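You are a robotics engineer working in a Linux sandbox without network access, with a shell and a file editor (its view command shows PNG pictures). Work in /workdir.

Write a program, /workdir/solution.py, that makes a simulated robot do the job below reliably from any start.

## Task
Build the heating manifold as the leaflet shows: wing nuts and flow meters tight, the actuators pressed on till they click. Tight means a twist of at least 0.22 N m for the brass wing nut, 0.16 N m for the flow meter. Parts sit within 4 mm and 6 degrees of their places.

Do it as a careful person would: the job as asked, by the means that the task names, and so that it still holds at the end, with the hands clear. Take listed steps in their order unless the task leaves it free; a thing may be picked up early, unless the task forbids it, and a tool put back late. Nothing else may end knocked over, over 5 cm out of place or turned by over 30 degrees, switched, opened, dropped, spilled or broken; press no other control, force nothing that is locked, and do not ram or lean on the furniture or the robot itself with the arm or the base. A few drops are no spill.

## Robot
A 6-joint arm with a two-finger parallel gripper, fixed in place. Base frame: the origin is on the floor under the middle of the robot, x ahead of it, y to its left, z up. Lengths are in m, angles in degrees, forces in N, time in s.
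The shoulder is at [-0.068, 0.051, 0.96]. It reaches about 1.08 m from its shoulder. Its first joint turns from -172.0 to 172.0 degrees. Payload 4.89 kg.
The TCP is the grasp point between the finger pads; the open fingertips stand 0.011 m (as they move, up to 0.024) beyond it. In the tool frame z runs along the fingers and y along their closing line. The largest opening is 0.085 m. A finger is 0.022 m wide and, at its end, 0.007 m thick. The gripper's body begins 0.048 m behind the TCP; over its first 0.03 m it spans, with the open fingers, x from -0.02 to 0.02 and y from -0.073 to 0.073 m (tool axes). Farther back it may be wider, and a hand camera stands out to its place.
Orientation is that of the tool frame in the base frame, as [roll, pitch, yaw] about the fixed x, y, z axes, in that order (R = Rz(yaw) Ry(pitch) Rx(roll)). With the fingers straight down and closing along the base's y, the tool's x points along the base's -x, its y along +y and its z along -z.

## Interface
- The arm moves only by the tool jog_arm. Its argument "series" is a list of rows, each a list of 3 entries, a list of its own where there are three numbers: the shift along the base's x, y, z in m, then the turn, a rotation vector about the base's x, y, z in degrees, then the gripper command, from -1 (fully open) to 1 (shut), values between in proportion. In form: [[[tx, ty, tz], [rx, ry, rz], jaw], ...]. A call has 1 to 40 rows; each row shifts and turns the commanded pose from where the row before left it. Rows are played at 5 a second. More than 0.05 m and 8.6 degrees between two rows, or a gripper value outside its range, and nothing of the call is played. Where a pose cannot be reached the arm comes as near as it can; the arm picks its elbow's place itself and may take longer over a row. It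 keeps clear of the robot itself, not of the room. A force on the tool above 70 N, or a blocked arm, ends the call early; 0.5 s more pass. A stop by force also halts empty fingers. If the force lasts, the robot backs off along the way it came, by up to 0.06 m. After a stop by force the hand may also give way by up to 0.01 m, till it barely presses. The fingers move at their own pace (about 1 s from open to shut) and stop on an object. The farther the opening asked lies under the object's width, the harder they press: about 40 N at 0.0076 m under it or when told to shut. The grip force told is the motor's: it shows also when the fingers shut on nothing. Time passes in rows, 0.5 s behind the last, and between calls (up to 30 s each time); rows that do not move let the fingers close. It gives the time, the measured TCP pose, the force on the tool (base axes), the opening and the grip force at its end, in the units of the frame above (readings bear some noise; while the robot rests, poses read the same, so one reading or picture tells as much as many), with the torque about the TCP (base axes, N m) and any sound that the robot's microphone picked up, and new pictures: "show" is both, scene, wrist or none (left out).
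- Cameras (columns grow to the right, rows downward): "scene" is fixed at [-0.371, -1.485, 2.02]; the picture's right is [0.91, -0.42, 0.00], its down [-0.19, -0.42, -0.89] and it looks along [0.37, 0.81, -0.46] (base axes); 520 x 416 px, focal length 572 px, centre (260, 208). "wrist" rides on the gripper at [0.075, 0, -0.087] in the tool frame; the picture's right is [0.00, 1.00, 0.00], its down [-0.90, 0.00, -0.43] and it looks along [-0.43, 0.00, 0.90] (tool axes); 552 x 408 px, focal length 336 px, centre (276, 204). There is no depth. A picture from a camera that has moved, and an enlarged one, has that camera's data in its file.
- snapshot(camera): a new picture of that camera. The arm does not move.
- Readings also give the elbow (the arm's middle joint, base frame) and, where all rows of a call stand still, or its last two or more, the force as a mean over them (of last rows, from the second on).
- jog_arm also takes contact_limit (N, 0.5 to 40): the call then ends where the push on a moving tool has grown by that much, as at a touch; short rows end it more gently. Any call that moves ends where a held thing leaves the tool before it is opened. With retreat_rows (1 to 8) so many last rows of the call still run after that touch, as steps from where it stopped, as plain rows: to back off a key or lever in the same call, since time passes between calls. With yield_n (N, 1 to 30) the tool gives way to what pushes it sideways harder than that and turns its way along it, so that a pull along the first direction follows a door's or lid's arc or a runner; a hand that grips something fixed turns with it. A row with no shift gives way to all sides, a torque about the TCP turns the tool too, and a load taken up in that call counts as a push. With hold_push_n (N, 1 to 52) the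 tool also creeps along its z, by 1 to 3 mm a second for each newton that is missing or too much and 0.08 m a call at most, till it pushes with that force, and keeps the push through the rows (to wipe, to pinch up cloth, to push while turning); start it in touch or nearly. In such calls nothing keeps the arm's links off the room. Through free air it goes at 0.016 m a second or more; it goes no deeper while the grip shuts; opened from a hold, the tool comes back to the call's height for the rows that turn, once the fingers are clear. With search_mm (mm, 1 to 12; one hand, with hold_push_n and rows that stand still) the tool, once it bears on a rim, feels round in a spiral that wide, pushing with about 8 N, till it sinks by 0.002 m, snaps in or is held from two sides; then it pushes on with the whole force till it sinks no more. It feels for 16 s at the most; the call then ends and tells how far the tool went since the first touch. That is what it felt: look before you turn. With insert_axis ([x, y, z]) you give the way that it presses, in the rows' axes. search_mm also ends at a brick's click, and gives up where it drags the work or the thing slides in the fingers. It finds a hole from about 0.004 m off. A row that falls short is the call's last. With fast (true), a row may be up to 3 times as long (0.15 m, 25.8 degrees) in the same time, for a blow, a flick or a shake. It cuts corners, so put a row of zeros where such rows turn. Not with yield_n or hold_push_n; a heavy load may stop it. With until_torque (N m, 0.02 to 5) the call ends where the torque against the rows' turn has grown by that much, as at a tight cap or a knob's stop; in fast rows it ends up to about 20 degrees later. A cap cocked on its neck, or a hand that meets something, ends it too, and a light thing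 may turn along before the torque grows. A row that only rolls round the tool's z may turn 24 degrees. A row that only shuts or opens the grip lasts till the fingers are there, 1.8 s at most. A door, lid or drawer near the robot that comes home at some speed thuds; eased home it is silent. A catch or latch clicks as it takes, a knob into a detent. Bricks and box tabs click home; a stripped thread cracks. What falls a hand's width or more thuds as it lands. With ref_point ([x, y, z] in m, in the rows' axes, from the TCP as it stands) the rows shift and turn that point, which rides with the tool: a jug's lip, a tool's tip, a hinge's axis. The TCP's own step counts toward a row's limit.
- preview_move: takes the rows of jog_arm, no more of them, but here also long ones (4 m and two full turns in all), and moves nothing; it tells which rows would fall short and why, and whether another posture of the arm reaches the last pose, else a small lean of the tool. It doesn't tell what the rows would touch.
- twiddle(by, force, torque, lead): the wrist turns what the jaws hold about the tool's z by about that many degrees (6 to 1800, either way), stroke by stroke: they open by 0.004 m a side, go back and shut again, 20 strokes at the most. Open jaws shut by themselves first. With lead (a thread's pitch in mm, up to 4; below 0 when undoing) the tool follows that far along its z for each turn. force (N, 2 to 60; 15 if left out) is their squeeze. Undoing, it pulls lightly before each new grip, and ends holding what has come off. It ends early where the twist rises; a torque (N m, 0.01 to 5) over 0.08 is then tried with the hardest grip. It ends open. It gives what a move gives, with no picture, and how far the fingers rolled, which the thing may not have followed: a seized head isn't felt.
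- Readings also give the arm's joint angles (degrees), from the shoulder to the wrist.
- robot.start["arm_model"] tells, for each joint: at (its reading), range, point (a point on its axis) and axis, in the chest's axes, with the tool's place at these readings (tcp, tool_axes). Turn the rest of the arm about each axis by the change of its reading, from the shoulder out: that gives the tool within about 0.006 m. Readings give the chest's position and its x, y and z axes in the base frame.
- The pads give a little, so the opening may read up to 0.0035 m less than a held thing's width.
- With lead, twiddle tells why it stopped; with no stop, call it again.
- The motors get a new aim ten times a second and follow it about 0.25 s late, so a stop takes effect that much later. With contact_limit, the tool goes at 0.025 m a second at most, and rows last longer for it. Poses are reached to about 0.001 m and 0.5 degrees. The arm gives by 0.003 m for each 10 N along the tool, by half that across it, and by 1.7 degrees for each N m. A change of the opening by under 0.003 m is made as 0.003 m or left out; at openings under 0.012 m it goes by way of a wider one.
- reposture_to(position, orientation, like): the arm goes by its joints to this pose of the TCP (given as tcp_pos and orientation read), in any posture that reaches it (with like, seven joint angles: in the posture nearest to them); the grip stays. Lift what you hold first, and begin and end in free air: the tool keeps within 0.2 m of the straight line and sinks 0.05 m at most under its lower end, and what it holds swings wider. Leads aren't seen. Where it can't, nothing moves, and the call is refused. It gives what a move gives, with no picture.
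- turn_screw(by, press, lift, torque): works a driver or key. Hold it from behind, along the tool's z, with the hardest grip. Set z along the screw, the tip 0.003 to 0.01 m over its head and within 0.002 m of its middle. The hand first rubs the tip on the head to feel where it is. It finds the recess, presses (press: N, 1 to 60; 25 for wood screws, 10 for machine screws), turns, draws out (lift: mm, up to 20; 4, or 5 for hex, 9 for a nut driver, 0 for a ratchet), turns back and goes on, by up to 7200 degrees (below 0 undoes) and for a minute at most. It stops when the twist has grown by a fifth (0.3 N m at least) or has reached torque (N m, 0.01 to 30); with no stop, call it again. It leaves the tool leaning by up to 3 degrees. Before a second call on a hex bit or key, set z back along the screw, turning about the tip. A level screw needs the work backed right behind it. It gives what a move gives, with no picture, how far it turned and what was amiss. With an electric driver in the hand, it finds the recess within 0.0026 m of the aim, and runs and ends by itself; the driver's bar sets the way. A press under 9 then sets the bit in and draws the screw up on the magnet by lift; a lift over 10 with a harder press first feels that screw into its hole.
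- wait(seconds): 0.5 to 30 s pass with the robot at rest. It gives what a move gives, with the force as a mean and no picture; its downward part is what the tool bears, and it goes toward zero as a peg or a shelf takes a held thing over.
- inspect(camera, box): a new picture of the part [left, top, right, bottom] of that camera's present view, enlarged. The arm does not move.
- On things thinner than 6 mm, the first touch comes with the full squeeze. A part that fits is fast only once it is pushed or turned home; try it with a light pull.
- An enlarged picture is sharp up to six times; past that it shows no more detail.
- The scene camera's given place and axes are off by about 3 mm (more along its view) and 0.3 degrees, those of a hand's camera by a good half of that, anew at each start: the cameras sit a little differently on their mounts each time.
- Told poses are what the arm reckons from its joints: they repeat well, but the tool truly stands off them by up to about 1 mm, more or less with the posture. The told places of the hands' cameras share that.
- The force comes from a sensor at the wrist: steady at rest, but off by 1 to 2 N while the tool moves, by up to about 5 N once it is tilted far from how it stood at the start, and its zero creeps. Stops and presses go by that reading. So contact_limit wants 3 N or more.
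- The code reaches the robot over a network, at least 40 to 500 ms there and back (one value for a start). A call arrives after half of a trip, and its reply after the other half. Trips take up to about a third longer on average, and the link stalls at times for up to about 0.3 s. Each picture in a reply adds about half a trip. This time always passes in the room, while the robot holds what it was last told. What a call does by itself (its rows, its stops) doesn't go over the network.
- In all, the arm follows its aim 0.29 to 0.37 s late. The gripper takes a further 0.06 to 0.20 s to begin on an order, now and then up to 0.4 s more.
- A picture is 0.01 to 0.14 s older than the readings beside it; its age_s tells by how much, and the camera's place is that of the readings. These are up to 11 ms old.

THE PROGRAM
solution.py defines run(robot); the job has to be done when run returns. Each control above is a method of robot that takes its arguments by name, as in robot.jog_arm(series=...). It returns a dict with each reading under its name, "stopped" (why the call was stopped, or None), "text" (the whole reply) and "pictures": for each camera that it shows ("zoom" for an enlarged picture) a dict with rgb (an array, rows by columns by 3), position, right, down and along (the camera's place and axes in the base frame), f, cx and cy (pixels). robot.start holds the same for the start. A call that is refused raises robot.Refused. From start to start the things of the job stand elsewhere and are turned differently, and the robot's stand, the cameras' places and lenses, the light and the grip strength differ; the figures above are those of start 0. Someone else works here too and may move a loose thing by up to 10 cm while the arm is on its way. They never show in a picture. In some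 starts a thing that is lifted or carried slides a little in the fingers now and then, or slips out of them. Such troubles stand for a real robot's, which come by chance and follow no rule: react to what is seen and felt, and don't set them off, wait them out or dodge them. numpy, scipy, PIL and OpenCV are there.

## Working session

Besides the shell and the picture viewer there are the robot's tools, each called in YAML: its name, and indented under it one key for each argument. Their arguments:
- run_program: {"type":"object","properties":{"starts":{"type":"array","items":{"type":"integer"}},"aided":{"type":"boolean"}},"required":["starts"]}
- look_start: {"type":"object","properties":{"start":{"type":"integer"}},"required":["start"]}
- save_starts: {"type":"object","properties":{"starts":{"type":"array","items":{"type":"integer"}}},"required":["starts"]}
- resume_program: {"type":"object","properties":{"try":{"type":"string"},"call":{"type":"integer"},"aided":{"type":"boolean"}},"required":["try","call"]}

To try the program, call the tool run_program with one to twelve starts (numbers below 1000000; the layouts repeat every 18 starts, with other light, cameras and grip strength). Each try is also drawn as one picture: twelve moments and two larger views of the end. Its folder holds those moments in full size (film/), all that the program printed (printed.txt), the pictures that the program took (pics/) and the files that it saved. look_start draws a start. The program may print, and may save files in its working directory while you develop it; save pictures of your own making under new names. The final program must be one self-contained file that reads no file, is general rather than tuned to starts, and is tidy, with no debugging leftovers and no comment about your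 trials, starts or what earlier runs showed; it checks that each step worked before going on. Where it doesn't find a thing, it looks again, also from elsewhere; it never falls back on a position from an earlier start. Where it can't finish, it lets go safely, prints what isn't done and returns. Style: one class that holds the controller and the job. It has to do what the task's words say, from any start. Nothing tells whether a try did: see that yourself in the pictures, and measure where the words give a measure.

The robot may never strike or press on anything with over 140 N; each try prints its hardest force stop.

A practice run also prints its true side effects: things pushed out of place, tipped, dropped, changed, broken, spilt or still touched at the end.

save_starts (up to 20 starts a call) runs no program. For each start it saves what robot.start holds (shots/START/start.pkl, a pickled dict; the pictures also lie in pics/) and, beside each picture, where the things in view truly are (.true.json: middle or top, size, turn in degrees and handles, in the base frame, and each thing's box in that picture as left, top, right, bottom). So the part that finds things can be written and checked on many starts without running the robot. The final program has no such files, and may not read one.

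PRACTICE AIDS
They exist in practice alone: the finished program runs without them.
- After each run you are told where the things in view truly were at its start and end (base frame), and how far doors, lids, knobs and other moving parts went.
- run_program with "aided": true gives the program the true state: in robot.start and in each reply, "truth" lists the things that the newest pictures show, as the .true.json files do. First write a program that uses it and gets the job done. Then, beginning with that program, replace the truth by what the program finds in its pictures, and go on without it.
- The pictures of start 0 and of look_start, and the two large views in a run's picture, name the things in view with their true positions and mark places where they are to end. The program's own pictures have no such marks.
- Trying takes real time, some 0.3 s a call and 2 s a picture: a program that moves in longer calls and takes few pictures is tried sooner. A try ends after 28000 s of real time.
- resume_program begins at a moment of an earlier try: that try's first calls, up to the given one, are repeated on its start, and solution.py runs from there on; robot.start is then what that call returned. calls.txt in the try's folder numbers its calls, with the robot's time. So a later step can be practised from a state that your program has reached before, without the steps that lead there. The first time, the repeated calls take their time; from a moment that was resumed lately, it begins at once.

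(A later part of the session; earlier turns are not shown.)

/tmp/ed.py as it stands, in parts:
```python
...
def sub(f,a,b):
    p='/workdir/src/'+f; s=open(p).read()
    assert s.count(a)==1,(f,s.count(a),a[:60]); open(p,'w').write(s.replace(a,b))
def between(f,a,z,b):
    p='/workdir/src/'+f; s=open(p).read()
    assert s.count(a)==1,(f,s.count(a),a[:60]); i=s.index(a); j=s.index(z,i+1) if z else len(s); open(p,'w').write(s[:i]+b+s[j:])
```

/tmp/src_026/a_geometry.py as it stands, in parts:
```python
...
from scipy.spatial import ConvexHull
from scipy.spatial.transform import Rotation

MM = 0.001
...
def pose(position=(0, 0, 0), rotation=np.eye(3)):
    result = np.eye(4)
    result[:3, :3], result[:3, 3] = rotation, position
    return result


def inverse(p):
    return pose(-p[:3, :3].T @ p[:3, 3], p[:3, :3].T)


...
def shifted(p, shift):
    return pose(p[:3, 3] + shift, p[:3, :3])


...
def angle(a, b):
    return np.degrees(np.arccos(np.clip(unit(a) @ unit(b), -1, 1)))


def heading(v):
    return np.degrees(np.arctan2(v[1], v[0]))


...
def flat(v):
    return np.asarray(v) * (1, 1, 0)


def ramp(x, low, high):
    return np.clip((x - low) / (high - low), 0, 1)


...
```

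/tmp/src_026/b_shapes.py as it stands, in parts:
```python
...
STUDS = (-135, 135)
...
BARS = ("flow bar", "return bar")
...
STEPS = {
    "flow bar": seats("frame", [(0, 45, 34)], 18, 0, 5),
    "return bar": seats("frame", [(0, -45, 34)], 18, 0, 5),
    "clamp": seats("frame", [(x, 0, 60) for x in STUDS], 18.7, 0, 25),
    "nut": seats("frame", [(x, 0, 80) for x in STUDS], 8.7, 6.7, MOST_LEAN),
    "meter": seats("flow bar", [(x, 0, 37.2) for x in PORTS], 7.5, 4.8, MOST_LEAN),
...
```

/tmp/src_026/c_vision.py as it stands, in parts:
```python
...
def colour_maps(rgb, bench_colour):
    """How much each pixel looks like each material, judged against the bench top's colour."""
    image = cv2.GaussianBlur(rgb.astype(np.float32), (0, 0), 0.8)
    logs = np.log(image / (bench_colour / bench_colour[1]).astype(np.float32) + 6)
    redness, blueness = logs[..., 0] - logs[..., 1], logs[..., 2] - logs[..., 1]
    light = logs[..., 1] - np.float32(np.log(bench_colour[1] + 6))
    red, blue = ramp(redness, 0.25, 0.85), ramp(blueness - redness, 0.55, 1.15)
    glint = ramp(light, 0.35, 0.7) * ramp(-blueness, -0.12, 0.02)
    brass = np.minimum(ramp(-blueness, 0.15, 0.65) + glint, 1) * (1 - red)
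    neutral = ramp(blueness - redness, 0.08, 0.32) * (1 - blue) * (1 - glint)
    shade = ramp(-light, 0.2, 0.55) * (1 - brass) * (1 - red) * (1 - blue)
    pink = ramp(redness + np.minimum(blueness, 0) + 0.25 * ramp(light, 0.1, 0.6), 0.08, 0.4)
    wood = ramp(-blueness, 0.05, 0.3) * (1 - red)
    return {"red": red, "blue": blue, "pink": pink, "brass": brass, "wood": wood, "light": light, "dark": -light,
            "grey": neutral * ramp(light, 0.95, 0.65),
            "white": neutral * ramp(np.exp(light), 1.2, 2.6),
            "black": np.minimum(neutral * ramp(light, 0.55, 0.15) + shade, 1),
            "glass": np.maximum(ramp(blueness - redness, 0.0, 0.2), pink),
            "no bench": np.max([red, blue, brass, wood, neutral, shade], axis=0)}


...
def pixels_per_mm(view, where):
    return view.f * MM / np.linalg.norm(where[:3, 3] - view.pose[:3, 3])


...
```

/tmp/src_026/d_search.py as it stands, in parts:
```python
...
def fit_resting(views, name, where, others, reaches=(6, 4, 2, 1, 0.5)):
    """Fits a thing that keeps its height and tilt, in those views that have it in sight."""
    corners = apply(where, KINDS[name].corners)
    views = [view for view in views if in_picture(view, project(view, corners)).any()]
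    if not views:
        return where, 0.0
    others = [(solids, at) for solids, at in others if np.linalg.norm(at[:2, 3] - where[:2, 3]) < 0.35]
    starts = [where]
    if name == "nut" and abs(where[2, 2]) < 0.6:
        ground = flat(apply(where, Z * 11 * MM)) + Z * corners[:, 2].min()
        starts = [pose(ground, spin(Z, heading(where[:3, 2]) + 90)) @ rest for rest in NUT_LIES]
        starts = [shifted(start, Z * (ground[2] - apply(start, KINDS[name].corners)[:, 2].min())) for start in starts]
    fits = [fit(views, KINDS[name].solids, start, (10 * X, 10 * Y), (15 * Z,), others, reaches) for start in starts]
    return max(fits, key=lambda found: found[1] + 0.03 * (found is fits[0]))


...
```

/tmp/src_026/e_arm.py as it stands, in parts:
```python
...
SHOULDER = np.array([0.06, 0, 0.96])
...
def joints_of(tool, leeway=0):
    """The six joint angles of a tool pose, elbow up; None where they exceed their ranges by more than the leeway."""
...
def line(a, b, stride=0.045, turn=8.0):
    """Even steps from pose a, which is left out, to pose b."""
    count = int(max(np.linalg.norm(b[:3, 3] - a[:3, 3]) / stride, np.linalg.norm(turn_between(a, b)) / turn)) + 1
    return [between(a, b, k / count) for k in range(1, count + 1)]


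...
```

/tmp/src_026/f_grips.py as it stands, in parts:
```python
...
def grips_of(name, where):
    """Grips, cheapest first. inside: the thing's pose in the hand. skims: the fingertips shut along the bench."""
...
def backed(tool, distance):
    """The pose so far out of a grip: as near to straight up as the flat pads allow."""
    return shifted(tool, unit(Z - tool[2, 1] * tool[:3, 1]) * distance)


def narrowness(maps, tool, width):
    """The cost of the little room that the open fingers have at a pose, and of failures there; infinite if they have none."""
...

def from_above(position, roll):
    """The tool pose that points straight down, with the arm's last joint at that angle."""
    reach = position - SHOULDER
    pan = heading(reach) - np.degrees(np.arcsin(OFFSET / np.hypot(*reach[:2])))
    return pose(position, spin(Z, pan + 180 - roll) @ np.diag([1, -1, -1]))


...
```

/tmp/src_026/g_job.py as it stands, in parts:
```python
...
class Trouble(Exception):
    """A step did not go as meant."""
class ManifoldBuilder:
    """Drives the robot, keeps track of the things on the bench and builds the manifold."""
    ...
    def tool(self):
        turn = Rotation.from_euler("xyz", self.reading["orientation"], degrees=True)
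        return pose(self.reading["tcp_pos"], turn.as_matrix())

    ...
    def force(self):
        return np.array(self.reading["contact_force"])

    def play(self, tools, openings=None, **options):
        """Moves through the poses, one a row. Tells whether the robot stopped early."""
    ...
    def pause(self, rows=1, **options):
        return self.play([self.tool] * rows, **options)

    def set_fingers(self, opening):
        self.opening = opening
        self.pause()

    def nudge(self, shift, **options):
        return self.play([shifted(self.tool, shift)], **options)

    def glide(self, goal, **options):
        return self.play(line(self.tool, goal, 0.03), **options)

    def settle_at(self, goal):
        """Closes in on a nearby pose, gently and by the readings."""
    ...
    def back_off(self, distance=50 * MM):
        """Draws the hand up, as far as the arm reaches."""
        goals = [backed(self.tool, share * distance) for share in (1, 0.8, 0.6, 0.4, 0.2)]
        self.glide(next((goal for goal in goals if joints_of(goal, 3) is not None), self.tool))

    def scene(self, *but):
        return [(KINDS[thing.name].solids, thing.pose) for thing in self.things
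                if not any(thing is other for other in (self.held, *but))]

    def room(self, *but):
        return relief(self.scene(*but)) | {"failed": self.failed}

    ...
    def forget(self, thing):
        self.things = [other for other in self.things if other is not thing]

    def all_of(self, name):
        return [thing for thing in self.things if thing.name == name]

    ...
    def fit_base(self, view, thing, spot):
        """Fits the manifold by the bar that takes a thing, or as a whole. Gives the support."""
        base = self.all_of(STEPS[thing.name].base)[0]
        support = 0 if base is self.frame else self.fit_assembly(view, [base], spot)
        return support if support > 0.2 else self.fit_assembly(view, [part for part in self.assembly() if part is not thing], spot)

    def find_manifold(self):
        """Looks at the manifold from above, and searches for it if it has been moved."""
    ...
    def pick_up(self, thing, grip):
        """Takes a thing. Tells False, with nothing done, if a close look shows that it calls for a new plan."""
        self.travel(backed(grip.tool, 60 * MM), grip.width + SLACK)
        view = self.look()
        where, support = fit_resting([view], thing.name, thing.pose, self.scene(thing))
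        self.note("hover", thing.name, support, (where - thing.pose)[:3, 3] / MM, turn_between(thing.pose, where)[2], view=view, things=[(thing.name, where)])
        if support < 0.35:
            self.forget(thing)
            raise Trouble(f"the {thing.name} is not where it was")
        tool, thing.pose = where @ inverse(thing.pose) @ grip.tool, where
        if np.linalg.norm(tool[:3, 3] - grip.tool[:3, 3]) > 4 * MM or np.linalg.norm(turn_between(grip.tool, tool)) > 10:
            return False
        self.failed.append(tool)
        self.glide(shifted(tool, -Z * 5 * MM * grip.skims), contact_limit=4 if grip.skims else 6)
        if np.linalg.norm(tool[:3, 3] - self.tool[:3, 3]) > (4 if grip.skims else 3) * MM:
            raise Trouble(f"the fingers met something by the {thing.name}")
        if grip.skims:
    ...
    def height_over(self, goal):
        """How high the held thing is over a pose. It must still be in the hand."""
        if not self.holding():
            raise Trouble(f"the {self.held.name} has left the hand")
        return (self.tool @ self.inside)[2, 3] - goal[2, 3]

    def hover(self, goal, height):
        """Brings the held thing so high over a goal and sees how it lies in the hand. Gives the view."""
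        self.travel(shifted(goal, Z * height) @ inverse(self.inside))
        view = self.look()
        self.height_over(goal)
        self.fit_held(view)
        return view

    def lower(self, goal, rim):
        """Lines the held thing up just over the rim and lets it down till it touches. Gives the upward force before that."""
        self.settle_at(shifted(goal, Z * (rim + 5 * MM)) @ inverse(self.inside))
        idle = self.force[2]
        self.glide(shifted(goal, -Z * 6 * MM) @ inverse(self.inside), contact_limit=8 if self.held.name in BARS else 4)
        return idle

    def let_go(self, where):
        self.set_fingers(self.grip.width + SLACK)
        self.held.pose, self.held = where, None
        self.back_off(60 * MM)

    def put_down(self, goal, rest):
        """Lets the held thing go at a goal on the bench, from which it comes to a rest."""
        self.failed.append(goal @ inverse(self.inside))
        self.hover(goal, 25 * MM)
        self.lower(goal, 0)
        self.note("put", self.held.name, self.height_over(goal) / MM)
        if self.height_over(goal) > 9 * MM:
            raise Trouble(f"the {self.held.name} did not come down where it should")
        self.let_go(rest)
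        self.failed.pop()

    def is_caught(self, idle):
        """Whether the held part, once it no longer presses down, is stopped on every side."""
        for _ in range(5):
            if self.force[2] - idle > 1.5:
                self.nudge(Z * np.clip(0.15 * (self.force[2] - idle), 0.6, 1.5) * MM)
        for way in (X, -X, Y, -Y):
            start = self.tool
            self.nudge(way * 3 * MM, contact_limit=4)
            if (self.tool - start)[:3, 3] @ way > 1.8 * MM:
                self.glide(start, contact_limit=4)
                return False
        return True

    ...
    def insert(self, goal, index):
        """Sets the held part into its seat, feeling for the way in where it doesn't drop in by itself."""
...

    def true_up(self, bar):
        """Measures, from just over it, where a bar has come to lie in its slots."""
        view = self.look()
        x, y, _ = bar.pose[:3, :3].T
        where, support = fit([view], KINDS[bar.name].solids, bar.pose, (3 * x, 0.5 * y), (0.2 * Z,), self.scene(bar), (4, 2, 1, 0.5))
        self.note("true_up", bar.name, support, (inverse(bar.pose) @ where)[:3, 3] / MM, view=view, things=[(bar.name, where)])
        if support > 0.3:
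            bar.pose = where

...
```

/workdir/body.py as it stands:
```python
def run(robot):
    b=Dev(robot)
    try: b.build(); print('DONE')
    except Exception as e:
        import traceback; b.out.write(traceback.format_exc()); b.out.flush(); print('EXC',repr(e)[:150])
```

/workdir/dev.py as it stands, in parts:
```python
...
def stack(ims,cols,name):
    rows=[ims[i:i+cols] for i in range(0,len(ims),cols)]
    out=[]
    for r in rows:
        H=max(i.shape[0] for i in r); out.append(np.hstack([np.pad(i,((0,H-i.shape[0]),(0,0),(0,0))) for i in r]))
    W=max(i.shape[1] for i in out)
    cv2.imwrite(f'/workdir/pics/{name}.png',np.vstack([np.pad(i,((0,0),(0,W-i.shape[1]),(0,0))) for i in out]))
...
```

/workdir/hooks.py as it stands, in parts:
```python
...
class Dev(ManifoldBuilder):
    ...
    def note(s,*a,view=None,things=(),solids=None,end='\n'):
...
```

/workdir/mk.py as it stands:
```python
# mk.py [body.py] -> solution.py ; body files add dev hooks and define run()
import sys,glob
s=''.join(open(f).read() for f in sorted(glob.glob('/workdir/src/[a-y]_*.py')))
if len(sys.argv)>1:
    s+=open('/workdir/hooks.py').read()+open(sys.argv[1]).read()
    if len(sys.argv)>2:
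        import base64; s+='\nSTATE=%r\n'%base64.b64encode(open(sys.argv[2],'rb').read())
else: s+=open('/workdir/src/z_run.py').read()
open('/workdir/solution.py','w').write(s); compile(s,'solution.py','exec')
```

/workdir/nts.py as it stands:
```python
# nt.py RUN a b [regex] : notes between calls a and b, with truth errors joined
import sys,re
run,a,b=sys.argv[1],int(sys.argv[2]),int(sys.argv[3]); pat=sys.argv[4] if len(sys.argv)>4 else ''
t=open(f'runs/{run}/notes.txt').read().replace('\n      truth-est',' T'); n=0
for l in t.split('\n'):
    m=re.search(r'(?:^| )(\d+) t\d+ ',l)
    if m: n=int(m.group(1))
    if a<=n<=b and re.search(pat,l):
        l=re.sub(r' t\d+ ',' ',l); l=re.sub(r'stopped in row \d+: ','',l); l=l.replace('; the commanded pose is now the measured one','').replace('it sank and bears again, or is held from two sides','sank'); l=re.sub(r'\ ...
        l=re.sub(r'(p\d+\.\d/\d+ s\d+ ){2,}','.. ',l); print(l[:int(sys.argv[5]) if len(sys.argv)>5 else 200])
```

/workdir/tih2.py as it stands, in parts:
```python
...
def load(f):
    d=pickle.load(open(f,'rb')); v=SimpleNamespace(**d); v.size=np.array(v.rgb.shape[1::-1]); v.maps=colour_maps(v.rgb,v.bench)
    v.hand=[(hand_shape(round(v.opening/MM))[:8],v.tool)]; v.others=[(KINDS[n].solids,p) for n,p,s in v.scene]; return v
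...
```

View /workdir/pics/c2.png

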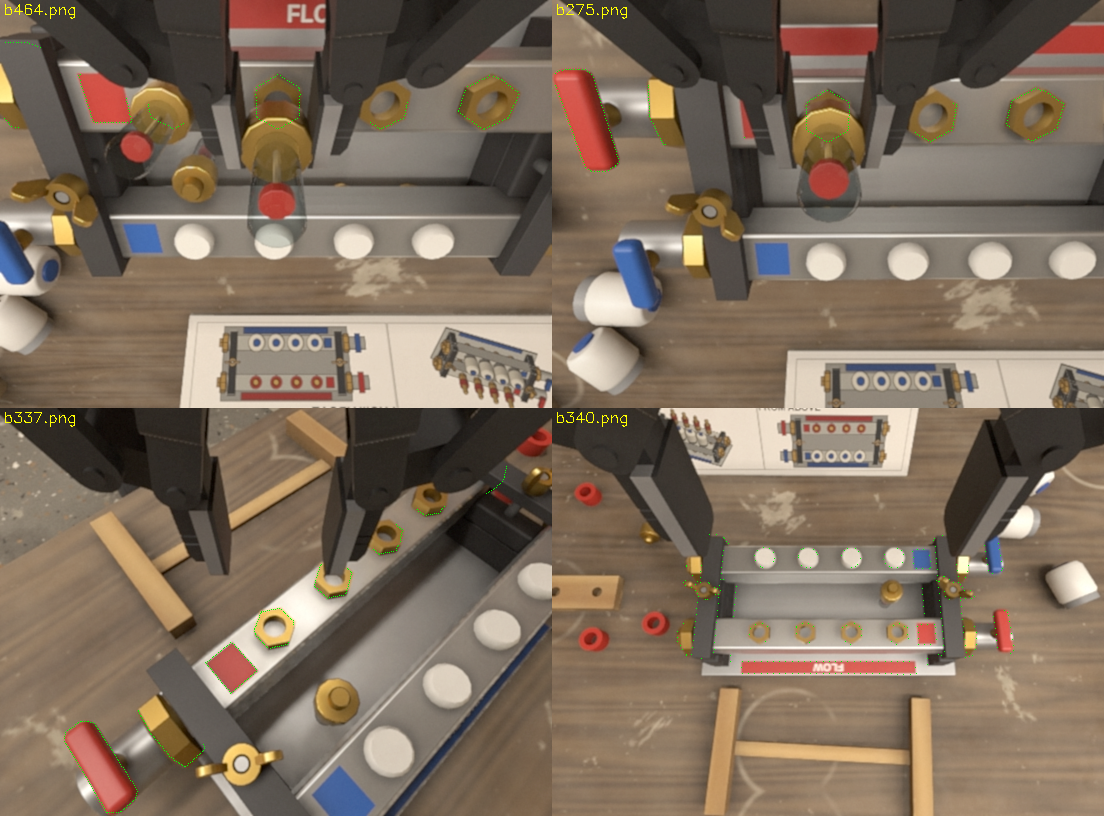

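```bash
cd /workdir && grep -n "^27[5-9]\|^28[0-1]" runs/026_start14/calls.txt | cut -c1-150; cat > body2.py <<'E'
def run(robot):
    b=Dev(robot); b.opening=0.0
    def say(tag):
        b.pause(1,show='wrist'); T=[q for q in b.reading.get('truth',[]) if q['name']=='flow meter']
        q=min(T,key=lambda q:np.linalg.norm(np.array(q['centre'])-b.tool[:3,3])) if T else None
        cv2.imwrite('p_%s.png'%tag,np.asarray(b.reading['pictures']['wrist']['rgb'])[::-1,::-1,::-1])
        print(tag,b.tool[:3,3]*1e3,np.round(b.reading['orientation'],1),b.force,q and {k:np.round(np.array(v)*(1e3 if k!='turn' and k!='yaw' else 1),1).tolist() for k,v in q.items() if k in('centre','size')})
    say('a')
    b.set_fingers(0.029); say('b')
    b.set_fingers(0.036); say('c')
    b.back_off(0.05); b.pause(10); say('d')
E
python3 mk.py body2.py
```

```text
275:275 643.8 s jog_arm
276:276 645.5 s jog_arm
277:277 646.5 s jog_arm
278:278 647.9 s jog_arm
279:279 649.2 s jog_arm
280:280 650.1 s jog_arm
281:281 651.1 s jog_arm
```

resume_program:
  try: "026_start14"
  call: 278
  aided: true

```text
start 14: the program ran to its end; ended at 659 s after 8 calls; force stops 0; side effects: none; picture: runs/027_start14/film.png
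truly, at the start (base frame, m): manifold frame middle [0.612, 0.476, 0.785], turned 135.0 degrees; flow bar middle [0.443, 0.343, 0.78], turned -48.0 degrees; return bar middle [0.5, 0.396, 0.78], turned -48.0 degrees; bar clamp middle [0.715, 0.204, 0.75], turned 48.0 degrees; bar clamp middle [0.693, 0.083, 0.75], turned -147.0 degrees; brass wing nut middle [0.798, 0.216, 0.748], turned -139.0 degrees; brass wing nut middle [0.908, 0.216, 0.748], turned -81.0 degrees; valve actuator middle [0.875, 0.386, 0.761], turned 132.0 degrees; valve actuator middle [0.811, 0.114, 0.761], turned 65.0 degrees; valve actuator middle [0.858, 0.275, 0.761], turned 67.0 degrees; valve actuator middle [0.955, 0.413, 0.761], turned -103.0 degrees
truly, at the end (base frame, m): manifold frame middle [0.612, 0.476, 0.785], turned 135.0 degrees; flow bar middle [0.593, 0.432, 0.794], turned 135.0 degrees; return bar middle [0.656, 0.494, 0.794], turned 135.0 degrees; bar clamp middle [0.516, 0.569, 0.809], turned -46.0 degrees; bar clamp middle [0.708, 0.38, 0.809], turned -45.0 degrees; brass wing nut middle [0.708, 0.381, 0.83], turned 105.0 degrees; valve actuator middle [0.875, 0.386, 0.761], turned 132.0 degrees; valve actuator middle [0.811, 0.114, 0.761], turned 65.0 degrees; flow meter middle [0.634, 0.392, 0.848], turned -99.0 degrees; valve actuator middle [0.858, 0.275, 0.761], turned 67.0 degrees; valve actuator middle [0.955, 0.413, 0.761], turned -103.0 degrees; timber rest middle [0.483, 0.357, 0.75], turned -48.0 degrees; manifold leaflet middle [0.76, 0.758, 0.873], turned -45.0 degrees
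a [625.1 382.  840. ] [-179.7  -53.3   45.1] [ 0.7 -1.7 -4.1] {'centre': [633.0, 390.0, 851.0], 'size': [26.0, 26.0, 64.0]}
b [626.1 382.1 840.2] [-179.7  -53.3   45.1] [ 1.7 -1.5 -3.3] {'centre': [634.0, 392.0, 848.0], 'size': [26.0, 26.0, 64.0]}
c [626.1 382.1 840.2] [-179.7  -53.3   45.1] [ 1.7 -1.5 -3.2] {'centre': [634.0, 392.0, 848.0], 'size': [26.0, 26.0, 64.0]}
d [626.  382.3 890. ] [-179.7  -53.3   45.1] [ 1.2 -0.7 -3.9] {'centre': [634.0, 392.0, 848.0], 'size': [26.0, 26.0, 64.0]}
```

```bash
cd /workdir && python3 nts.py 026_start4 209 245 'plan|hover|put|TROUBLE|height|found' 170; cat > /tmp/t1.py <<'E'
import sys; sys.path.insert(0,'/workdir')
from dev import *
from tih2 import load
v=load('runs/026_start9/v212.pkl'); print(v.bench, v.rgb[200:204,276])
stack([np.ascontiguousarray(v.rgb[::-1,::-1,::-1])]+[cv2.cvtColor((v.maps[k][::-1,::-1]*255).astype(np.uint8),cv2.COLOR_GRAY2BGR) for k in('white','grey')]+[np.ascontiguousarray(load(f).rgb[::-1,::-1,::-1]) for f in ('runs/026_start9/v217.pkl','runs/026_start4/v152.pkl','runs/026_start4/v171.pkl')],3,'c3')
E
timeout 100 python3 /tmp/t1.py
```

```text
209 TROUBLE no nut can be taken
stock actuator 0.72 | stock actuator 0.62 | stock ring 0.72 | stock nut 0.47 | stock actuator 0.67 | 216 plan nut 1 nut STOPOVER 15 2.10
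218 hover nut 0.58 [-0.3 1.2 -0. ] 1.81 T nut [0.4 -0.2 -0.4]
218 plan nut 1 nut STOPOVER 15 5.84
220 hover nut 0.54 [-0.1 0. 0. ] -0.23 T nut [0.5 -0.2 -0.4]
229 put nut 0.14
231 plan nut 1 nut final 0 0.00
233 hover nut 0.61 [-0.4 -2. 0. ] -1.93 T nut [0.4 0. -0.2]
242 height nut -0.44
[104.  79.  56.] [[169 150 128]
 [169 150 128]
 [168 149 126]
 [168 148 126]]
```

View /workdir/pics/c3.png

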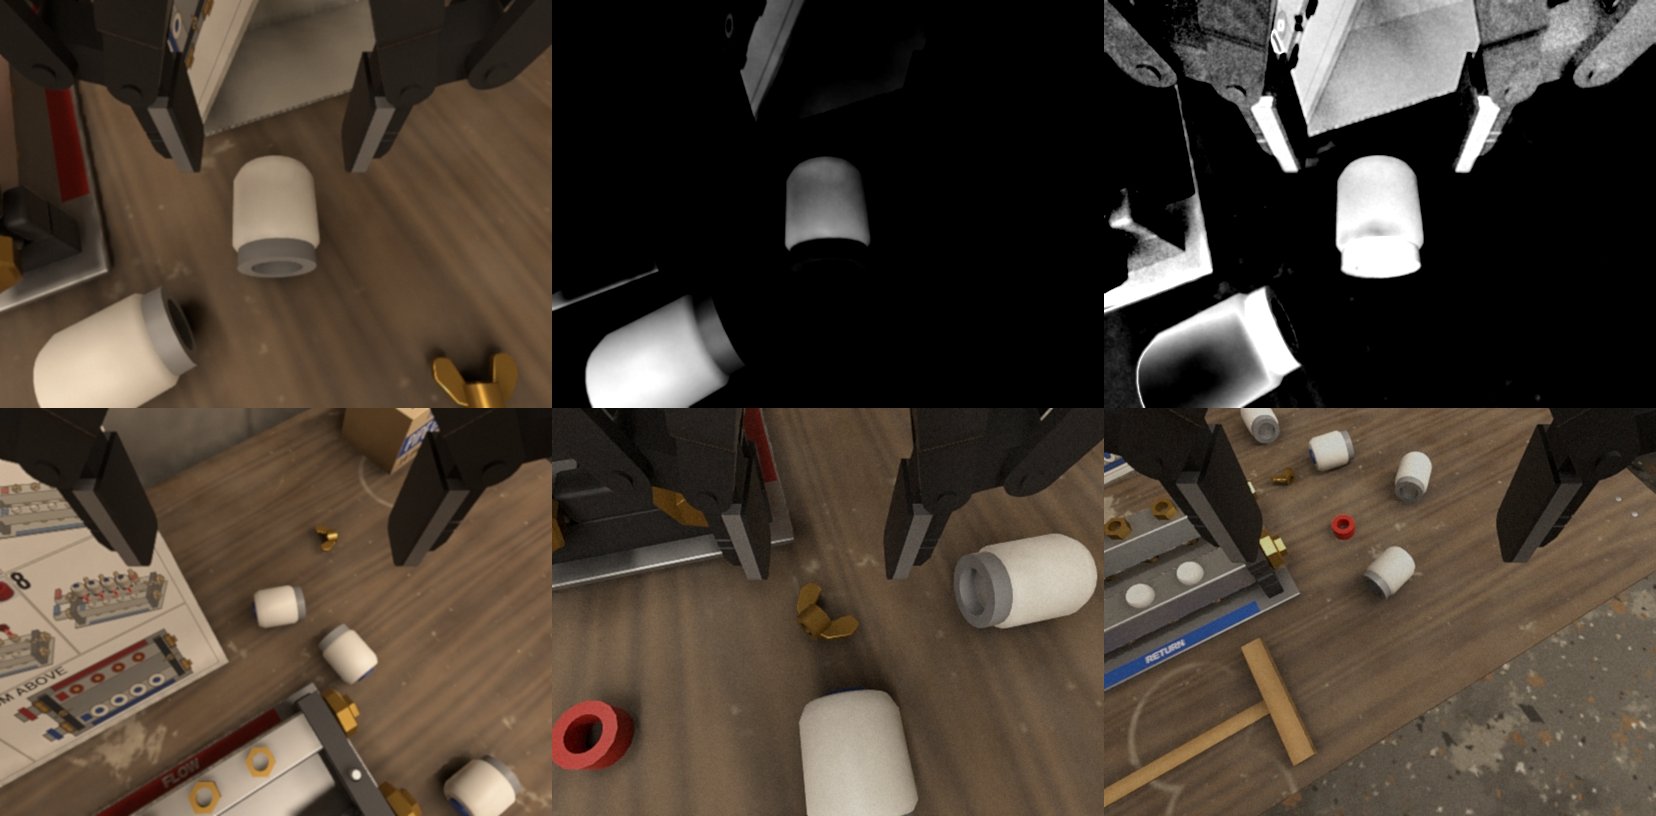

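```bash
cd /workdir && cat > st.py <<'E'
from dev import *
exec(open('src/g_job.py').read())
def builder(run,n):
    b=ManifoldBuilder(SimpleNamespace(start={})); b.__dict__.update(pickle.load(open(f'runs/{run}/state{n:03d}.pkl','rb'))); b.note=lambda *a,**k:None; return b
E
cat > /tmp/t2.py <<'E'
import sys; sys.path.insert(0,'/workdir')
from st import *
from collections import Counter
b=builder('026_start9',236); n=[t for t in b.all_of('nut') if t.seat is None][0]; print(n.pose[:3]); maps=b.room(n); C=Counter()
print('radial',heading(n.pose[:3,3]-SHOULDER),'wing',heading(n.pose[:3,0]),'axis',heading(n.pose[:3,2]))
for g in grips_of('nut',n.pose):
    r=(joints_of(g.tool) is not None, joints_of(backed(g.tool,.06)) is not None, narrowness(maps,g.tool,g.width)<99)
    C[(round(g.width*1e3,1),r)]+=1
    if r[0] and r[1] and C[(round(g.width*1e3,1),r)]<12: print(g.width,r,round(g.cost,1),round(angle(g.tool[:3,2],-Z)),joints_of(g.tool).round())
print(C)
E
timeout 200 python3 /tmp/t2.py
```

```text
[[-0.9564 -0.1417 -0.2556  0.8764]
 [-0.2922  0.4636  0.8364  0.5258]
 [ 0.      0.8746 -0.4848  0.7527]]
radial 32.78369550591325 wing -163.00926258791935 axis 106.99073741208066
Counter({(38.3, (False, False, False)): 62})
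```

```bash
cd /workdir
cat > /tmp/e2.py <<'E'
exec(open('/tmp/ed.py').read())
J='g_job.py'
sub('d_search.py','''    if name == "nut" and abs(where[2, 2]) < 0.6:''','''    if name == "nut" and abs(where[2, 2]) < 0.6 and pixels_per_mm(views[0], where) > 1.4:''')
between(J,'    def lower(self','    def let_go','''    def lower(self, goal, height, push=0):
        """Lines the held thing up so high over a goal, lets it down till it touches, and presses it with so many N."""
        self.settle_at(shifted(goal, Z * height) @ inverse(self.inside))
        idle = self.force[2]
        self.play(line(self.tool, shifted(goal, -Z * 6 * MM) @ inverse(self.inside), 3.5 * MM),
                  contact_limit=8 if self.held.name in BARS else 4)
        if push:
            self.pause(3, hold_push_n=max(idle + push, 1), insert_axis=[0, 0, -1])

''')
sub(J,'        self.lower(goal, 0)\n','        self.lower(goal, 5 * MM)\n')
between(J,'    def is_caught','    def true_up','''    def feel_in(self, goal, rim):
        """Taps the held part down wherever its seat most likely is, until it sinks in. Tells whether it did.

        Where the rim is too low to be told by height alone, the first tap is set on it on purpose.
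        """
        shallow, taps = rim < 9 * MM, np.zeros((0, 3))
        aim, top = 4.5 * MM * flat(self.tool[:3, 1]) * shallow, rim + 2 * MM
        for _ in range(14):
            self.lower(shifted(goal, aim), top + 3 * MM, push=6)
            height = self.height_over(goal)
            taps = np.vstack([taps, (self.tool @ self.inside - goal)[:3, 3]])
            top = taps[:, 2].max()
            sunk = taps[:, 2] < (top - 0.62 * rim if shallow else 6 * MM)
            self.note("%.1f,%.1f:%.1f" % tuple(taps[-1] / MM), end=" ")
            if height < -6 * MM or sunk[-1]:
                return height > -6 * MM
            self.nudge(Z * (top + 5 * MM - height))
            aim = likeliest_offset(taps, sunk)
        return False

    def insert(self, goal, index):
        """Sets the held part into its seat and lets it go."""
        thing, step = self.held, STEPS[self.held.name]
        base = self.all_of(step.base)[0]
        place, rim = inverse(base.pose) @ goal, step.rim - step.rest
        self.clicked = False
        self.failed.append(goal @ inverse(self.inside))
        for attempt in range(3):
            view = self.hover(base.pose @ place, rim + (80 if thing.name in BARS else 24) * MM)
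            if self.fit_base(view, thing, (base.pose @ place)[:3, 3]) < 0.2 and attempt == 0:
                self.find_manifold()
                continue
            goal = base.pose @ place
            if self.feel_in(goal, rim):
                self.note("in", thing.name)
                thing.seat = index
                self.let_go(goal)
                return
            self.note("AGAIN", thing.name)
            self.glide(shifted(self.tool, Z * (rim + 20 * MM - self.height_over(goal))))
        raise Trouble(f"the {thing.name} did not go into its seat")

''')
sub('f_grips.py','''def from_above(''','''def likeliest_offset(taps, sunk):
    """Where a hole most likely lies from its expected place, given the taps so far and which of them sank in."""
    grid = np.array([(x, y, 0) for x, y in itertools.product(np.arange(-5, 5.1, 0.4), repeat=2)]) * MM
    chance = np.exp(-0.5 * np.sum(grid ** 2, axis=1) / (1.6 * MM) ** 2)
    chance *= np.prod(np.where(cdist(grid, flat(taps)) < 1.2 * MM, np.where(sunk, 300, 0.1), 1), axis=1)
    return grid[np.argmax(ramp(-cdist(grid, grid), -1.5 * MM, -0.5 * MM) @ chance)]


def from_above(''')
sub('a_geometry.py','from scipy.spatial.transform','from scipy.spatial.distance import cdist\nfrom scipy.spatial.transform')
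sub('b_shapes.py','80) for x in STUDS], 8.7, 6.7,','80) for x in STUDS], 9, 6.2,')
sub(J,'''        if support < 0.35:
            self.forget(thing)
''','''        if support < (0.2 if self.failed else 0.3):
            self.failed.append(grip.tool)
            self.forget(thing)
''')
E
python3 /tmp/e2.py; cat > /tmp/t3.py <<'E'
import sys; sys.path.insert(0,'/workdir')
from dev import *
from tih2 import load
import re
for run in ('026_start0','026_start4','026_start9','026_start10','026_start16','023_start1','023_start2'):
    out=[]
    for n,kind in re.findall(r'(\d+) t\d+ (hover|inhand) actuator',open(f'runs/{run}/notes.txt').read())[:8]:
        v=load(f'runs/{run}/v{int(n):03d}.pkl'); r=[]
        L=v.maps['light']; neutral=np.clip(v.maps['grey']/np.maximum(ramp(L,.95,.65),1e-3),0,1); neutral=np.where(L>.7,v.maps['white']/np.maximum(ramp(np.exp(L),1.2,2.6),1e-3),neutral)
        if v.held: w=v.tool@v.held[1]; oth=v.others
        else:
            c=[(np.linalg.norm(p[:3,3]-v.tool[:3,3]),i) for i,(nm,p,s) in enumerate(v.scene) if nm=='actuator']; i=min(c)[1]; w=v.scene[i][1]; oth=v.others[:i]+v.others[i+1:]
        for m in (v.maps['white'],neutral*ramp(L,-.1,1.0),neutral*ramp(L,0.1,.9),neutral*ramp(np.exp(L),.9,2.3)):
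            v.maps['white']=m.astype(np.float32); r.append(fit_resting([v],'actuator',w,oth)[1])
        out.append(kind[0]+'/'.join('%d'%(100*x) for x in r))
    print(run,*out)
E
timeout 500 python3 /tmp/t3.py
```

```text
026_start0 h42/42/42/42 i48/45/46/45 h57/66/67/69 i54/63/62/63 h51/53/51/50 i59/66/66/66 h51/54/54/54 i32/34/31/33
026_start4 h81/83/83/83 i41/43/43/43 h47/50/51/51 i37/36/35/36 h53/56/55/56 i35/35/34/35 i34/36/35/35 h65/69/67/68
026_start9 h30/50/42/46 h27/45/34/45 h29/51/46/50 h30/52/44/47 h29/51/41/45
026_start10 h77/76/78/75 i53/52/52/52 i52/51/50/51 h39/39/39/38 i56/64/63/61 h72/73/72/71 i37/41/39/39 h67/75/71/73
026_start16 h72/77/76/77 i59/58/57/57 h68/76/73/74 i56/68/68/67 h62/58/57/57 i55/61/62/61 h62/76/72/75 i38/38/38/36
023_start1 h62/66/64/67 i50/48/49/49 h65/75/71/75 i49/63/60/61 h2/2/1/2 h59/56/55/54 i42/60/51/54 h71/79/77/79
023_start2 h66/70/72/75 i50/46/49/49 h68/76/74/77 i56/65/64/63 h42/39/40/39 i47/64/57/59 h0/0/0/0 h62/74/70/73
```

```bash
cd /workdir && sed -i 's/"white": neutral \* ramp(np.exp(light), 1.2, 2.6)/"white": neutral * ramp(light, -0.1, 1.0)/' src/c_vision.py && python3 mk.py body.py && cat tdet.py | head -40
```

```text
from dev import *
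import time
NAMES={'manifold frame':'frame','flow bar':'flow bar','return bar':'return bar','bar clamp':'clamp','lock ring':'ring','brass wing nut':'nut','flow meter':'meter','valve actuator':'actuator','meter holder':'holder','leaflet':'leaflet'}
cams=pickle.load(open('cams.pkl','rb'))[1]
for st in map(int,sys.argv[1:]):
    views=[mkview(rundir(st)+'s%d'%k,st,cams.get(st,np.eye(4))) for k in range(5)]
    try: T=truth(st)
    except: T=[]
    known=[]; out=[]; t0=time.time()
    for names in [['frame'],['return bar'],['flow bar'],['leaflet'],['carton'],['holder'],['actuator'],['clamp'],['ring'],['meter','nut']]:
        t1=time.time()
        F=search(views,names,known); cnt={n:0 for n in names}; line=[]
        for sup,n,w in F[:sum(KINDS[n].count for n in names)+1]:
            ok=cnt[n]<KINDS[n].count; cnt[n]+=ok
            c=middle_of(n,w); d=min([np.hypot(*(np.array(t['centre'])-c)[:2])*1e3 for t in T if NAMES.get(t['name'])==n],default=999)
            if n in('meter','actuator','nut') and d<30:
                t=min([t for t in T if NAMES.get(t['name'])==n],key=lambda t:np.hypot(*(np.array(t['centre'])-c)[:2])); e=(heading(w[:3,2])-t['yaw']+(90 if n=='nut' else 0)+180)%360-180
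                if abs(e)>12 and not (n=='meter' and 55<abs(e)<100): line.append('YAW%.0f:'%e)
            tilt=round(angle(w[:3,2],Z))
            line.append(f"{'' if ok else '('}{n[0] if len(names)>1 else ''}{sup:.2f}{'/%.0f'%d if d<30 else '/?'}{'^%d'%tilt if tilt!=round(angle(KINDS[n].rests[0][:3,2],Z)) else ''}{'' if ok else ')'}")
            if ok: known.append((KINDS[n].solids,w))
            if ok and n=='flow bar':
                other=known[-2][1]; known.append((KINDS["timber"].solids,pose(np.r_[(w[:2,3]+other[:2,3])/2,BENCH],w[:3,:3])))
        out.append(names[0][:4]+' '+' '.join(line)+('' if all(cnt[n]==KINDS[n].count for n in names) else ' MISSING'))
    print(st,'%.0fs'%(time.time()-t0),' | '.join(out),flush=True)
    pickle.dump([(next((n for n in KINDS if KINDS[n].solids is s),'timber'),w) for s,w in known],open(f'/tmp/world{st}.pkl','wb'))
    stack([draw(v,[k for k in known if k[0] is not KINDS["timber"].solids]) for v in views],3,f'det{st}')
```

run_program:
  starts: [14,9,3,5,6,7]
  aided: true

```text
start 14: the program ran to its end; ended at 1045 s after 601 calls; force stops 0; side effects: mf flow on the floor; picture: runs/028_start14/film.png
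truly, at the start (base frame, m): manifold frame middle [0.612, 0.476, 0.785], turned 135.0 degrees; flow bar middle [0.443, 0.343, 0.78], turned -48.0 degrees; return bar middle [0.5, 0.396, 0.78], turned -48.0 degrees; bar clamp middle [0.715, 0.204, 0.75], turned 48.0 degrees; bar clamp middle [0.693, 0.083, 0.75], turned -147.0 degrees; brass wing nut middle [0.798, 0.216, 0.748], turned -139.0 degrees; brass wing nut middle [0.908, 0.216, 0.748], turned -81.0 degrees; valve actuator middle [0.875, 0.386, 0.761], turned 132.0 degrees; valve actuator middle [0.811, 0.114, 0.761], turned 65.0 degrees; valve actuator middle [0.858, 0.275, 0.761], turned 67.0 degrees; valve actuator middle [0.955, 0.413, 0.761], turned -103.0 degrees
truly, at the end (base frame, m): manifold frame middle [0.612, 0.476, 0.785], turned 135.0 degrees; flow bar middle [0.393, 0.155, 0.024], turned 74.0 degrees; return bar middle [0.502, 0.397, 0.78], turned -49.0 degrees; bar clamp middle [0.715, 0.204, 0.75], turned 48.0 degrees; bar clamp middle [0.693, 0.083, 0.75], turned -147.0 degrees; lock ring middle [0.37, 0.659, 0.747], turned -77.0 degrees; lock ring middle [0.439, 0.62, 0.747], turned -177.0 degrees; lock ring middle [0.487, 0.843, 0.747], turned -107.0 degrees; flow meter middle [0.328, 0.986, 0.752], turned 112.0 degrees; valve actuator middle [0.875, 0.386, 0.761], turned 132.0 degrees; flow meter middle [0.525, 0.737, 0.752], turned 45.0 degrees; valve actuator middle [0.811, 0.114, 0.761], turned 65.0 degrees; flow meter middle [0.442, 0.903, 0.752], turned -47.0 degrees; valve actuator middle [0.858, 0.275, 0.761], turned 67.0 degrees; flow meter middle [0.236, 0.778, 0.752], turned 108.0 degrees; valve actuator middle [0.955, 0.413, 0.761], turned -103.0 degrees
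108 t211 TROUBLE the arm stopped in row 6: the held thing left the tool; the commanded pose is now the measured one
175 t323 TROUBLE no flow bar can be taken
246 t445 TROUBLE no flow bar can be taken
317 t565 TROUBLE no flow bar can be taken
388 t685 TROUBLE no flow bar can be taken
459 t804 TROUBLE no flow bar can be taken
530 t925 TROUBLE no flow bar can be taken
601 t1044 TROUBLE no flow bar can be taken
EXC Trouble('no flow bar can be taken')

start 9: the program ran to its end; ended at 2887 s after 1437 calls; force stops 0; side effects: mf head0 on the floor; picture: runs/028_start9/film.png
truly, at the start (base frame, m): manifold frame middle [0.521, 0.588, 0.785], turned -49.0 degrees; flow bar middle [0.353, 0.433, 0.78], turned -45.0 degrees; return bar middle [0.408, 0.489, 0.78], turned -45.0 degrees; bar clamp middle [0.702, 0.295, 0.75], turned 1.0 degrees; bar clamp middle [0.534, 0.261, 0.75], turned -74.0 degrees; lock ring middle [0.197, 0.608, 0.747], turned 59.0 degrees; lock ring middle [0.129, 0.618, 0.747], turned 40.0 degrees; lock ring middle [0.093, 0.706, 0.747], turned -154.0 degrees; lock ring middle [0.394, 0.831, 0.747], turned -46.0 degrees; brass wing nut middle [0.759, 0.203, 0.748], turned 0.0 degrees; brass wing nut middle [0.877, 0.532, 0.748], turned -157.0 degrees; valve actuator middle [0.698, 0.093, 0.761], turned -129.0 degrees; flow meter middle [0.295, 0.679, 0.752], turned -163.0 degrees; valve actuator middle [0.764, 0.576, 0.761], turned 111.0 degrees; flow meter middle [0.19, 0.714, 0.752], turned 22.0 degrees; valve actuator middle [0.616, 0.357, 0.761], turned 133.0 degrees
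truly, at the end (base frame, m): manifold frame middle [0.521, 0.588, 0.785], turned -49.0 degrees; flow bar middle [0.544, 0.63, 0.794], turned -49.0 degrees; return bar middle [0.475, 0.573, 0.794], turned -49.0 degrees; bar clamp middle [0.431, 0.69, 0.809], turned -49.0 degrees; bar clamp middle [0.609, 0.486, 0.809], turned 131.0 degrees; lock ring middle [0.572, 0.598, 0.843], turned 19.0 degrees; lock ring middle [0.604, 0.56, 0.843], turned 10.0 degrees; lock ring middle [0.538, 0.636, 0.843], turned 152.0 degrees; lock ring middle [0.506, 0.673, 0.843], turned -97.0 degrees; brass wing nut middle [0.431, 0.69, 0.83], turned 3.0 degrees; brass wing nut middle [0.61, 0.487, 0.83], turned -78.0 degrees; flow meter middle [0.605, 0.561, 0.843], turned 130.0 degrees; flow meter middle [0.539, 0.635, 0.843], turned -159.0 degrees; valve actuator middle [0.503, 0.541, 0.838], turned -55.0 degrees; flow meter middle [0.505, 0.673, 0.843], turned -100.0 degrees; valve actuator middle [0.437, 0.616, 0.838], turned 131.0 degrees
250 t443 AGAIN nut
362 t690 TROUBLE the fingers missed the nut
604 t1285 TROUBLE the meter is not where it was
780 t1630 TROUBLE the arm stopped in row 15: the held thing left the tool; the commanded pose is now the measured one
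932 t1948 TROUBLE no actuator can be taken
1015 t2114 TROUBLE no actuator can be taken
1094 t2269 TROUBLE no actuator can be taken
1169 t2419 TROUBLE no actuator can be taken
1236 t2540 TROUBLE no actuator can be taken
1303 t2656 TROUBLE no actuator can be taken
1370 t2772 TROUBLE no actuator can be taken
1437 t2887 TROUBLE no actuator can be taken
EXC Trouble('no actuator can be taken')

start 3: the program ran to its end; ended at 1509 s after 570 calls; force stops 0; side effects: none; picture: runs/028_start3/film.png
truly, at the start (base frame, m): manifold frame middle [0.47, 0.612, 0.785], turned -45.0 degrees; flow bar middle [0.311, 0.473, 0.78], turned -46.0 degrees; return bar middle [0.367, 0.527, 0.78], turned -46.0 degrees; bar clamp middle [0.629, 0.363, 0.75], turned -133.0 degrees; bar clamp middle [0.548, 0.289, 0.75], turned 143.0 degrees; lock ring middle [0.254, 0.968, 0.747], turned 24.0 degrees; lock ring middle [0.106, 0.86, 0.747], turned -39.0 degrees; lock ring middle [0.485, 0.798, 0.747], turned 129.0 degrees; lock ring middle [0.266, 0.74, 0.747], turned 101.0 degrees; brass wing nut middle [0.659, 0.493, 0.748], turned -159.0 degrees; brass wing nut middle [0.641, 0.232, 0.748], turned 160.0 degrees; flow meter middle [0.066, 0.713, 0.752], turned 127.0 degrees; valve actuator middle [0.739, 0.458, 0.761], turned -94.0 degrees; flow meter middle [0.447, 0.878, 0.752], turned -76.0 degrees; valve actuator middle [0.821, 0.489, 0.761], turned 42.0 degrees; flow meter middle [0.194, 0.784, 0.752], turned -118.0 degrees
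truly, at the end (base frame, m): manifold frame middle [0.47, 0.611, 0.785], turned -45.0 degrees; flow bar middle [0.491, 0.654, 0.794], turned -45.0 degrees; return bar middle [0.426, 0.592, 0.794], turned -45.0 degrees; bar clamp middle [0.375, 0.707, 0.809], turned 135.0 degrees; bar clamp middle [0.566, 0.516, 0.809], turned -45.0 degrees; lock ring middle [0.557, 0.589, 0.843], turned 53.0 degrees; lock ring middle [0.449, 0.695, 0.843], turned -88.0 degrees; lock ring middle [0.52, 0.624, 0.843], turned 82.0 degrees; lock ring middle [0.486, 0.659, 0.843], turned 68.0 degrees; brass wing nut middle [0.566, 0.516, 0.83], turned -77.0 degrees; valve actuator middle [0.42, 0.598, 0.838], turned -60.0 degrees; flow meter middle [0.556, 0.589, 0.843], turned -100.0 degrees; valve actuator middle [0.455, 0.562, 0.838], turned -52.0 degrees; flow meter middle [0.485, 0.66, 0.843], turned -121.0 degrees; valve actuator middle [0.491, 0.527, 0.838], turned -52.0 degrees; flow meter middle [0.521, 0.624, 0.843], turned -103.0 degrees
DONE

start 5: the program ran to its end; ended at 2241 s after 1060 calls; force stops 0; side effects: none; picture: runs/028_start5/film.png
truly, at the start (base frame, m): manifold frame middle [0.632, -0.229, 0.785], turned -85.0 degrees; flow bar middle [0.406, -0.243, 0.78], turned -90.0 degrees; return bar middle [0.484, -0.243, 0.78], turned -90.0 degrees; bar clamp middle [0.46, -0.484, 0.75], turned -89.0 degrees; bar clamp middle [0.442, -0.551, 0.75], turned -71.0 degrees; lock ring middle [0.541, 0.136, 0.747], turned 144.0 degrees; lock ring middle [0.546, 0.059, 0.747], turned 131.0 degrees; lock ring middle [0.853, -0.079, 0.747], turned 33.0 degrees; lock ring middle [0.763, 0.039, 0.747], turned -98.0 degrees; brass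 wing nut middle [0.638, -0.673, 0.748], turned -160.0 degrees; brass wing nut middle [0.518, -0.665, 0.748], turned 116.0 degrees; flow meter middle [0.473, 0.068, 0.752], turned 151.0 degrees; valve actuator middle [0.7, -0.49, 0.761], turned -73.0 degrees; flow meter middle [0.556, -0.004, 0.752], turned 10.0 degrees; valve actuator middle [0.558, -0.749, 0.761], turned -65.0 degrees; flow meter middle [0.459, -0.019, 0.752], turned 10.0 degrees
truly, at the end (base frame, m): manifold frame middle [0.632, -0.228, 0.785], turned -86.0 degrees; flow bar middle [0.675, -0.209, 0.794], turned -86.0 degrees; return bar middle [0.586, -0.215, 0.794], turned -86.0 degrees; bar clamp middle [0.643, -0.363, 0.809], turned 94.0 degrees; bar clamp middle [0.622, -0.094, 0.809], turned 95.0 degrees; lock ring middle [0.678, -0.25, 0.843], turned 73.0 degrees; lock ring middle [0.682, -0.3, 0.843], turned 46.0 degrees; lock ring middle [0.675, -0.2, 0.843], turned -59.0 degrees; brass wing nut middle [0.621, -0.094, 0.83], turned -121.0 degrees; brass wing nut middle [0.642, -0.363, 0.83], turned 6.0 degrees; valve actuator middle [0.585, -0.207, 0.838], turned -114.0 degrees; flow meter middle [0.682, -0.301, 0.843], turned -158.0 degrees; valve actuator middle [0.593, -0.306, 0.838], turned -109.0 degrees; flow meter middle [0.678, -0.251, 0.843], turned 161.0 degrees; valve actuator middle [0.582, -0.157, 0.838], turned 35.0 degrees; flow meter middle [0.675, -0.201, 0.843], turned -174.0 degrees
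164 t437 TROUBLE the arm stopped in row 5: the held thing left the tool; the commanded pose is now the measured one
335 t899 TROUBLE the meter has left the hand
545 t1378 AGAIN ring
626 t1505 AGAIN ring
695 t1603 AGAIN ring
768 t1705 AGAIN ring
769 t1706 TROUBLE the ring did not go into its seat
854 t1848 AGAIN ring
925 t1952 AGAIN ring
DONE

start 6: the program ran to its end; ended at 1587 s after 812 calls; force stops 0; side effects: none; picture: runs/028_start6/film.png
truly, at the start (base frame, m): manifold frame middle [0.541, 0.541, 0.785], turned -45.0 degrees; flow bar middle [0.4, 0.367, 0.78], turned -42.0 degrees; return bar middle [0.452, 0.425, 0.78], turned -42.0 degrees; bar clamp middle [0.631, 0.251, 0.75], turned -46.0 degrees; bar clamp middle [0.751, 0.263, 0.75], turned -53.0 degrees; lock ring middle [0.196, 0.751, 0.747], turned 138.0 degrees; lock ring middle [0.389, 0.933, 0.747], turned -122.0 degrees; lock ring middle [0.145, 0.869, 0.747], turned -137.0 degrees; brass wing nut middle [0.64, 0.363, 0.748], turned 37.0 degrees; brass wing nut middle [0.731, 0.355, 0.748], turned 153.0 degrees; flow meter middle [0.117, 0.709, 0.752], turned -16.0 degrees; valve actuator middle [0.922, 0.247, 0.761], turned 97.0 degrees; valve actuator middle [0.769, 0.452, 0.761], turned 145.0 degrees; valve actuator middle [0.855, 0.362, 0.761], turned 147.0 degrees; flow meter middle [0.358, 0.696, 0.752], turned 138.0 degrees; valve actuator middle [0.731, 0.126, 0.761], turned -115.0 degrees
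truly, at the end (base frame, m): manifold frame middle [0.541, 0.541, 0.785], turned -45.0 degrees; flow bar middle [0.561, 0.585, 0.794], turned -45.0 degrees; return bar middle [0.496, 0.523, 0.794], turned -45.0 degrees; bar clamp middle [0.636, 0.446, 0.809], turned 134.0 degrees; lock ring middle [0.59, 0.555, 0.843], turned -42.0 degrees; lock ring middle [0.626, 0.52, 0.843], turned -79.0 degrees; brass wing nut middle [0.636, 0.446, 0.83], turned -25.0 degrees; flow meter middle [0.591, 0.555, 0.843], turned -120.0 degrees; valve actuator middle [0.526, 0.493, 0.838], turned -62.0 degrees; valve actuator middle [0.561, 0.457, 0.838], turned -113.0 degrees; flow meter middle [0.626, 0.52, 0.843], turned -120.0 degrees; valve actuator middle [0.491, 0.528, 0.838], turned -73.0 degrees; valve actuator middle [0.455, 0.564, 0.838], turned 75.0 degrees; timber rest middle [0.439, 0.384, 0.75], turned -42.0 degrees; manifold leaflet middle [0.812, 0.679, 0.873], turned -34.0 degrees
94 t199 TROUBLE the fingers met something by the clamp
172 t299 AGAIN clamp
240 t372 AGAIN clamp
308 t445 AGAIN clamp
309 t446 TROUBLE the clamp did not go into its seat
468 t831 TROUBLE the fingers missed the nut
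DONE

start 7: the program ran to its end; ended at 1252 s after 549 calls; force stops 0; side effects: none; picture: runs/028_start7/film.png
truly, at the start (base frame, m): manifold frame middle [0.506, 0.506, 0.785], turned -45.0 degrees; flow bar middle [0.349, 0.354, 0.78], turned -46.0 degrees; return bar middle [0.405, 0.409, 0.78], turned -46.0 degrees; bar clamp middle [0.848, 0.433, 0.75], turned -54.0 degrees; bar clamp middle [0.664, 0.238, 0.75], turned 64.0 degrees; lock ring middle [0.108, 0.654, 0.747], turned 24.0 degrees; lock ring middle [0.211, 0.585, 0.747], turned 117.0 degrees; lock ring middle [0.226, 0.679, 0.747], turned 37.0 degrees; brass wing nut middle [0.573, 0.156, 0.748], turned -66.0 degrees; flow meter middle [0.273, 0.64, 0.752], turned -140.0 degrees; valve actuator middle [0.814, 0.218, 0.761], turned -69.0 degrees; valve actuator middle [0.721, 0.437, 0.761], turned -141.0 degrees; flow meter middle [0.329, 0.674, 0.752], turned -117.0 degrees; valve actuator middle [0.572, 0.629, 0.761], turned -25.0 degrees; flow meter middle [0.38, 0.786, 0.752], turned 133.0 degrees; valve actuator middle [0.753, 0.121, 0.761], turned 38.0 degrees
truly, at the end (base frame, m): manifold frame middle [0.506, 0.506, 0.785], turned -45.0 degrees; flow bar middle [0.527, 0.549, 0.794], turned -45.0 degrees; return bar middle [0.462, 0.486, 0.794], turned -45.0 degrees; bar clamp middle [0.411, 0.602, 0.809], turned 135.0 degrees; bar clamp middle [0.602, 0.41, 0.809], turned -45.0 degrees; lock ring middle [0.556, 0.519, 0.843], turned -10.0 degrees; lock ring middle [0.591, 0.484, 0.843], turned -159.0 degrees; brass wing nut middle [0.601, 0.41, 0.83], turned -16.0 degrees; valve actuator middle [0.421, 0.528, 0.838], turned 75.0 degrees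; valve actuator middle [0.527, 0.421, 0.838], turned -58.0 degrees; flow meter middle [0.592, 0.484, 0.843], turned -44.0 degrees; valve actuator middle [0.492, 0.457, 0.838], turned -60.0 degrees; flow meter middle [0.556, 0.519, 0.843], turned -118.0 degrees; valve actuator middle [0.456, 0.492, 0.838], turned -60.0 degrees; timber rest middle [0.389, 0.369, 0.75], turned -46.0 degrees; manifold leaflet middle [0.685, 0.731, 0.873], turned -46.0 degrees
59 t119 TROUBLE the clamp is not where it was
DONE
```

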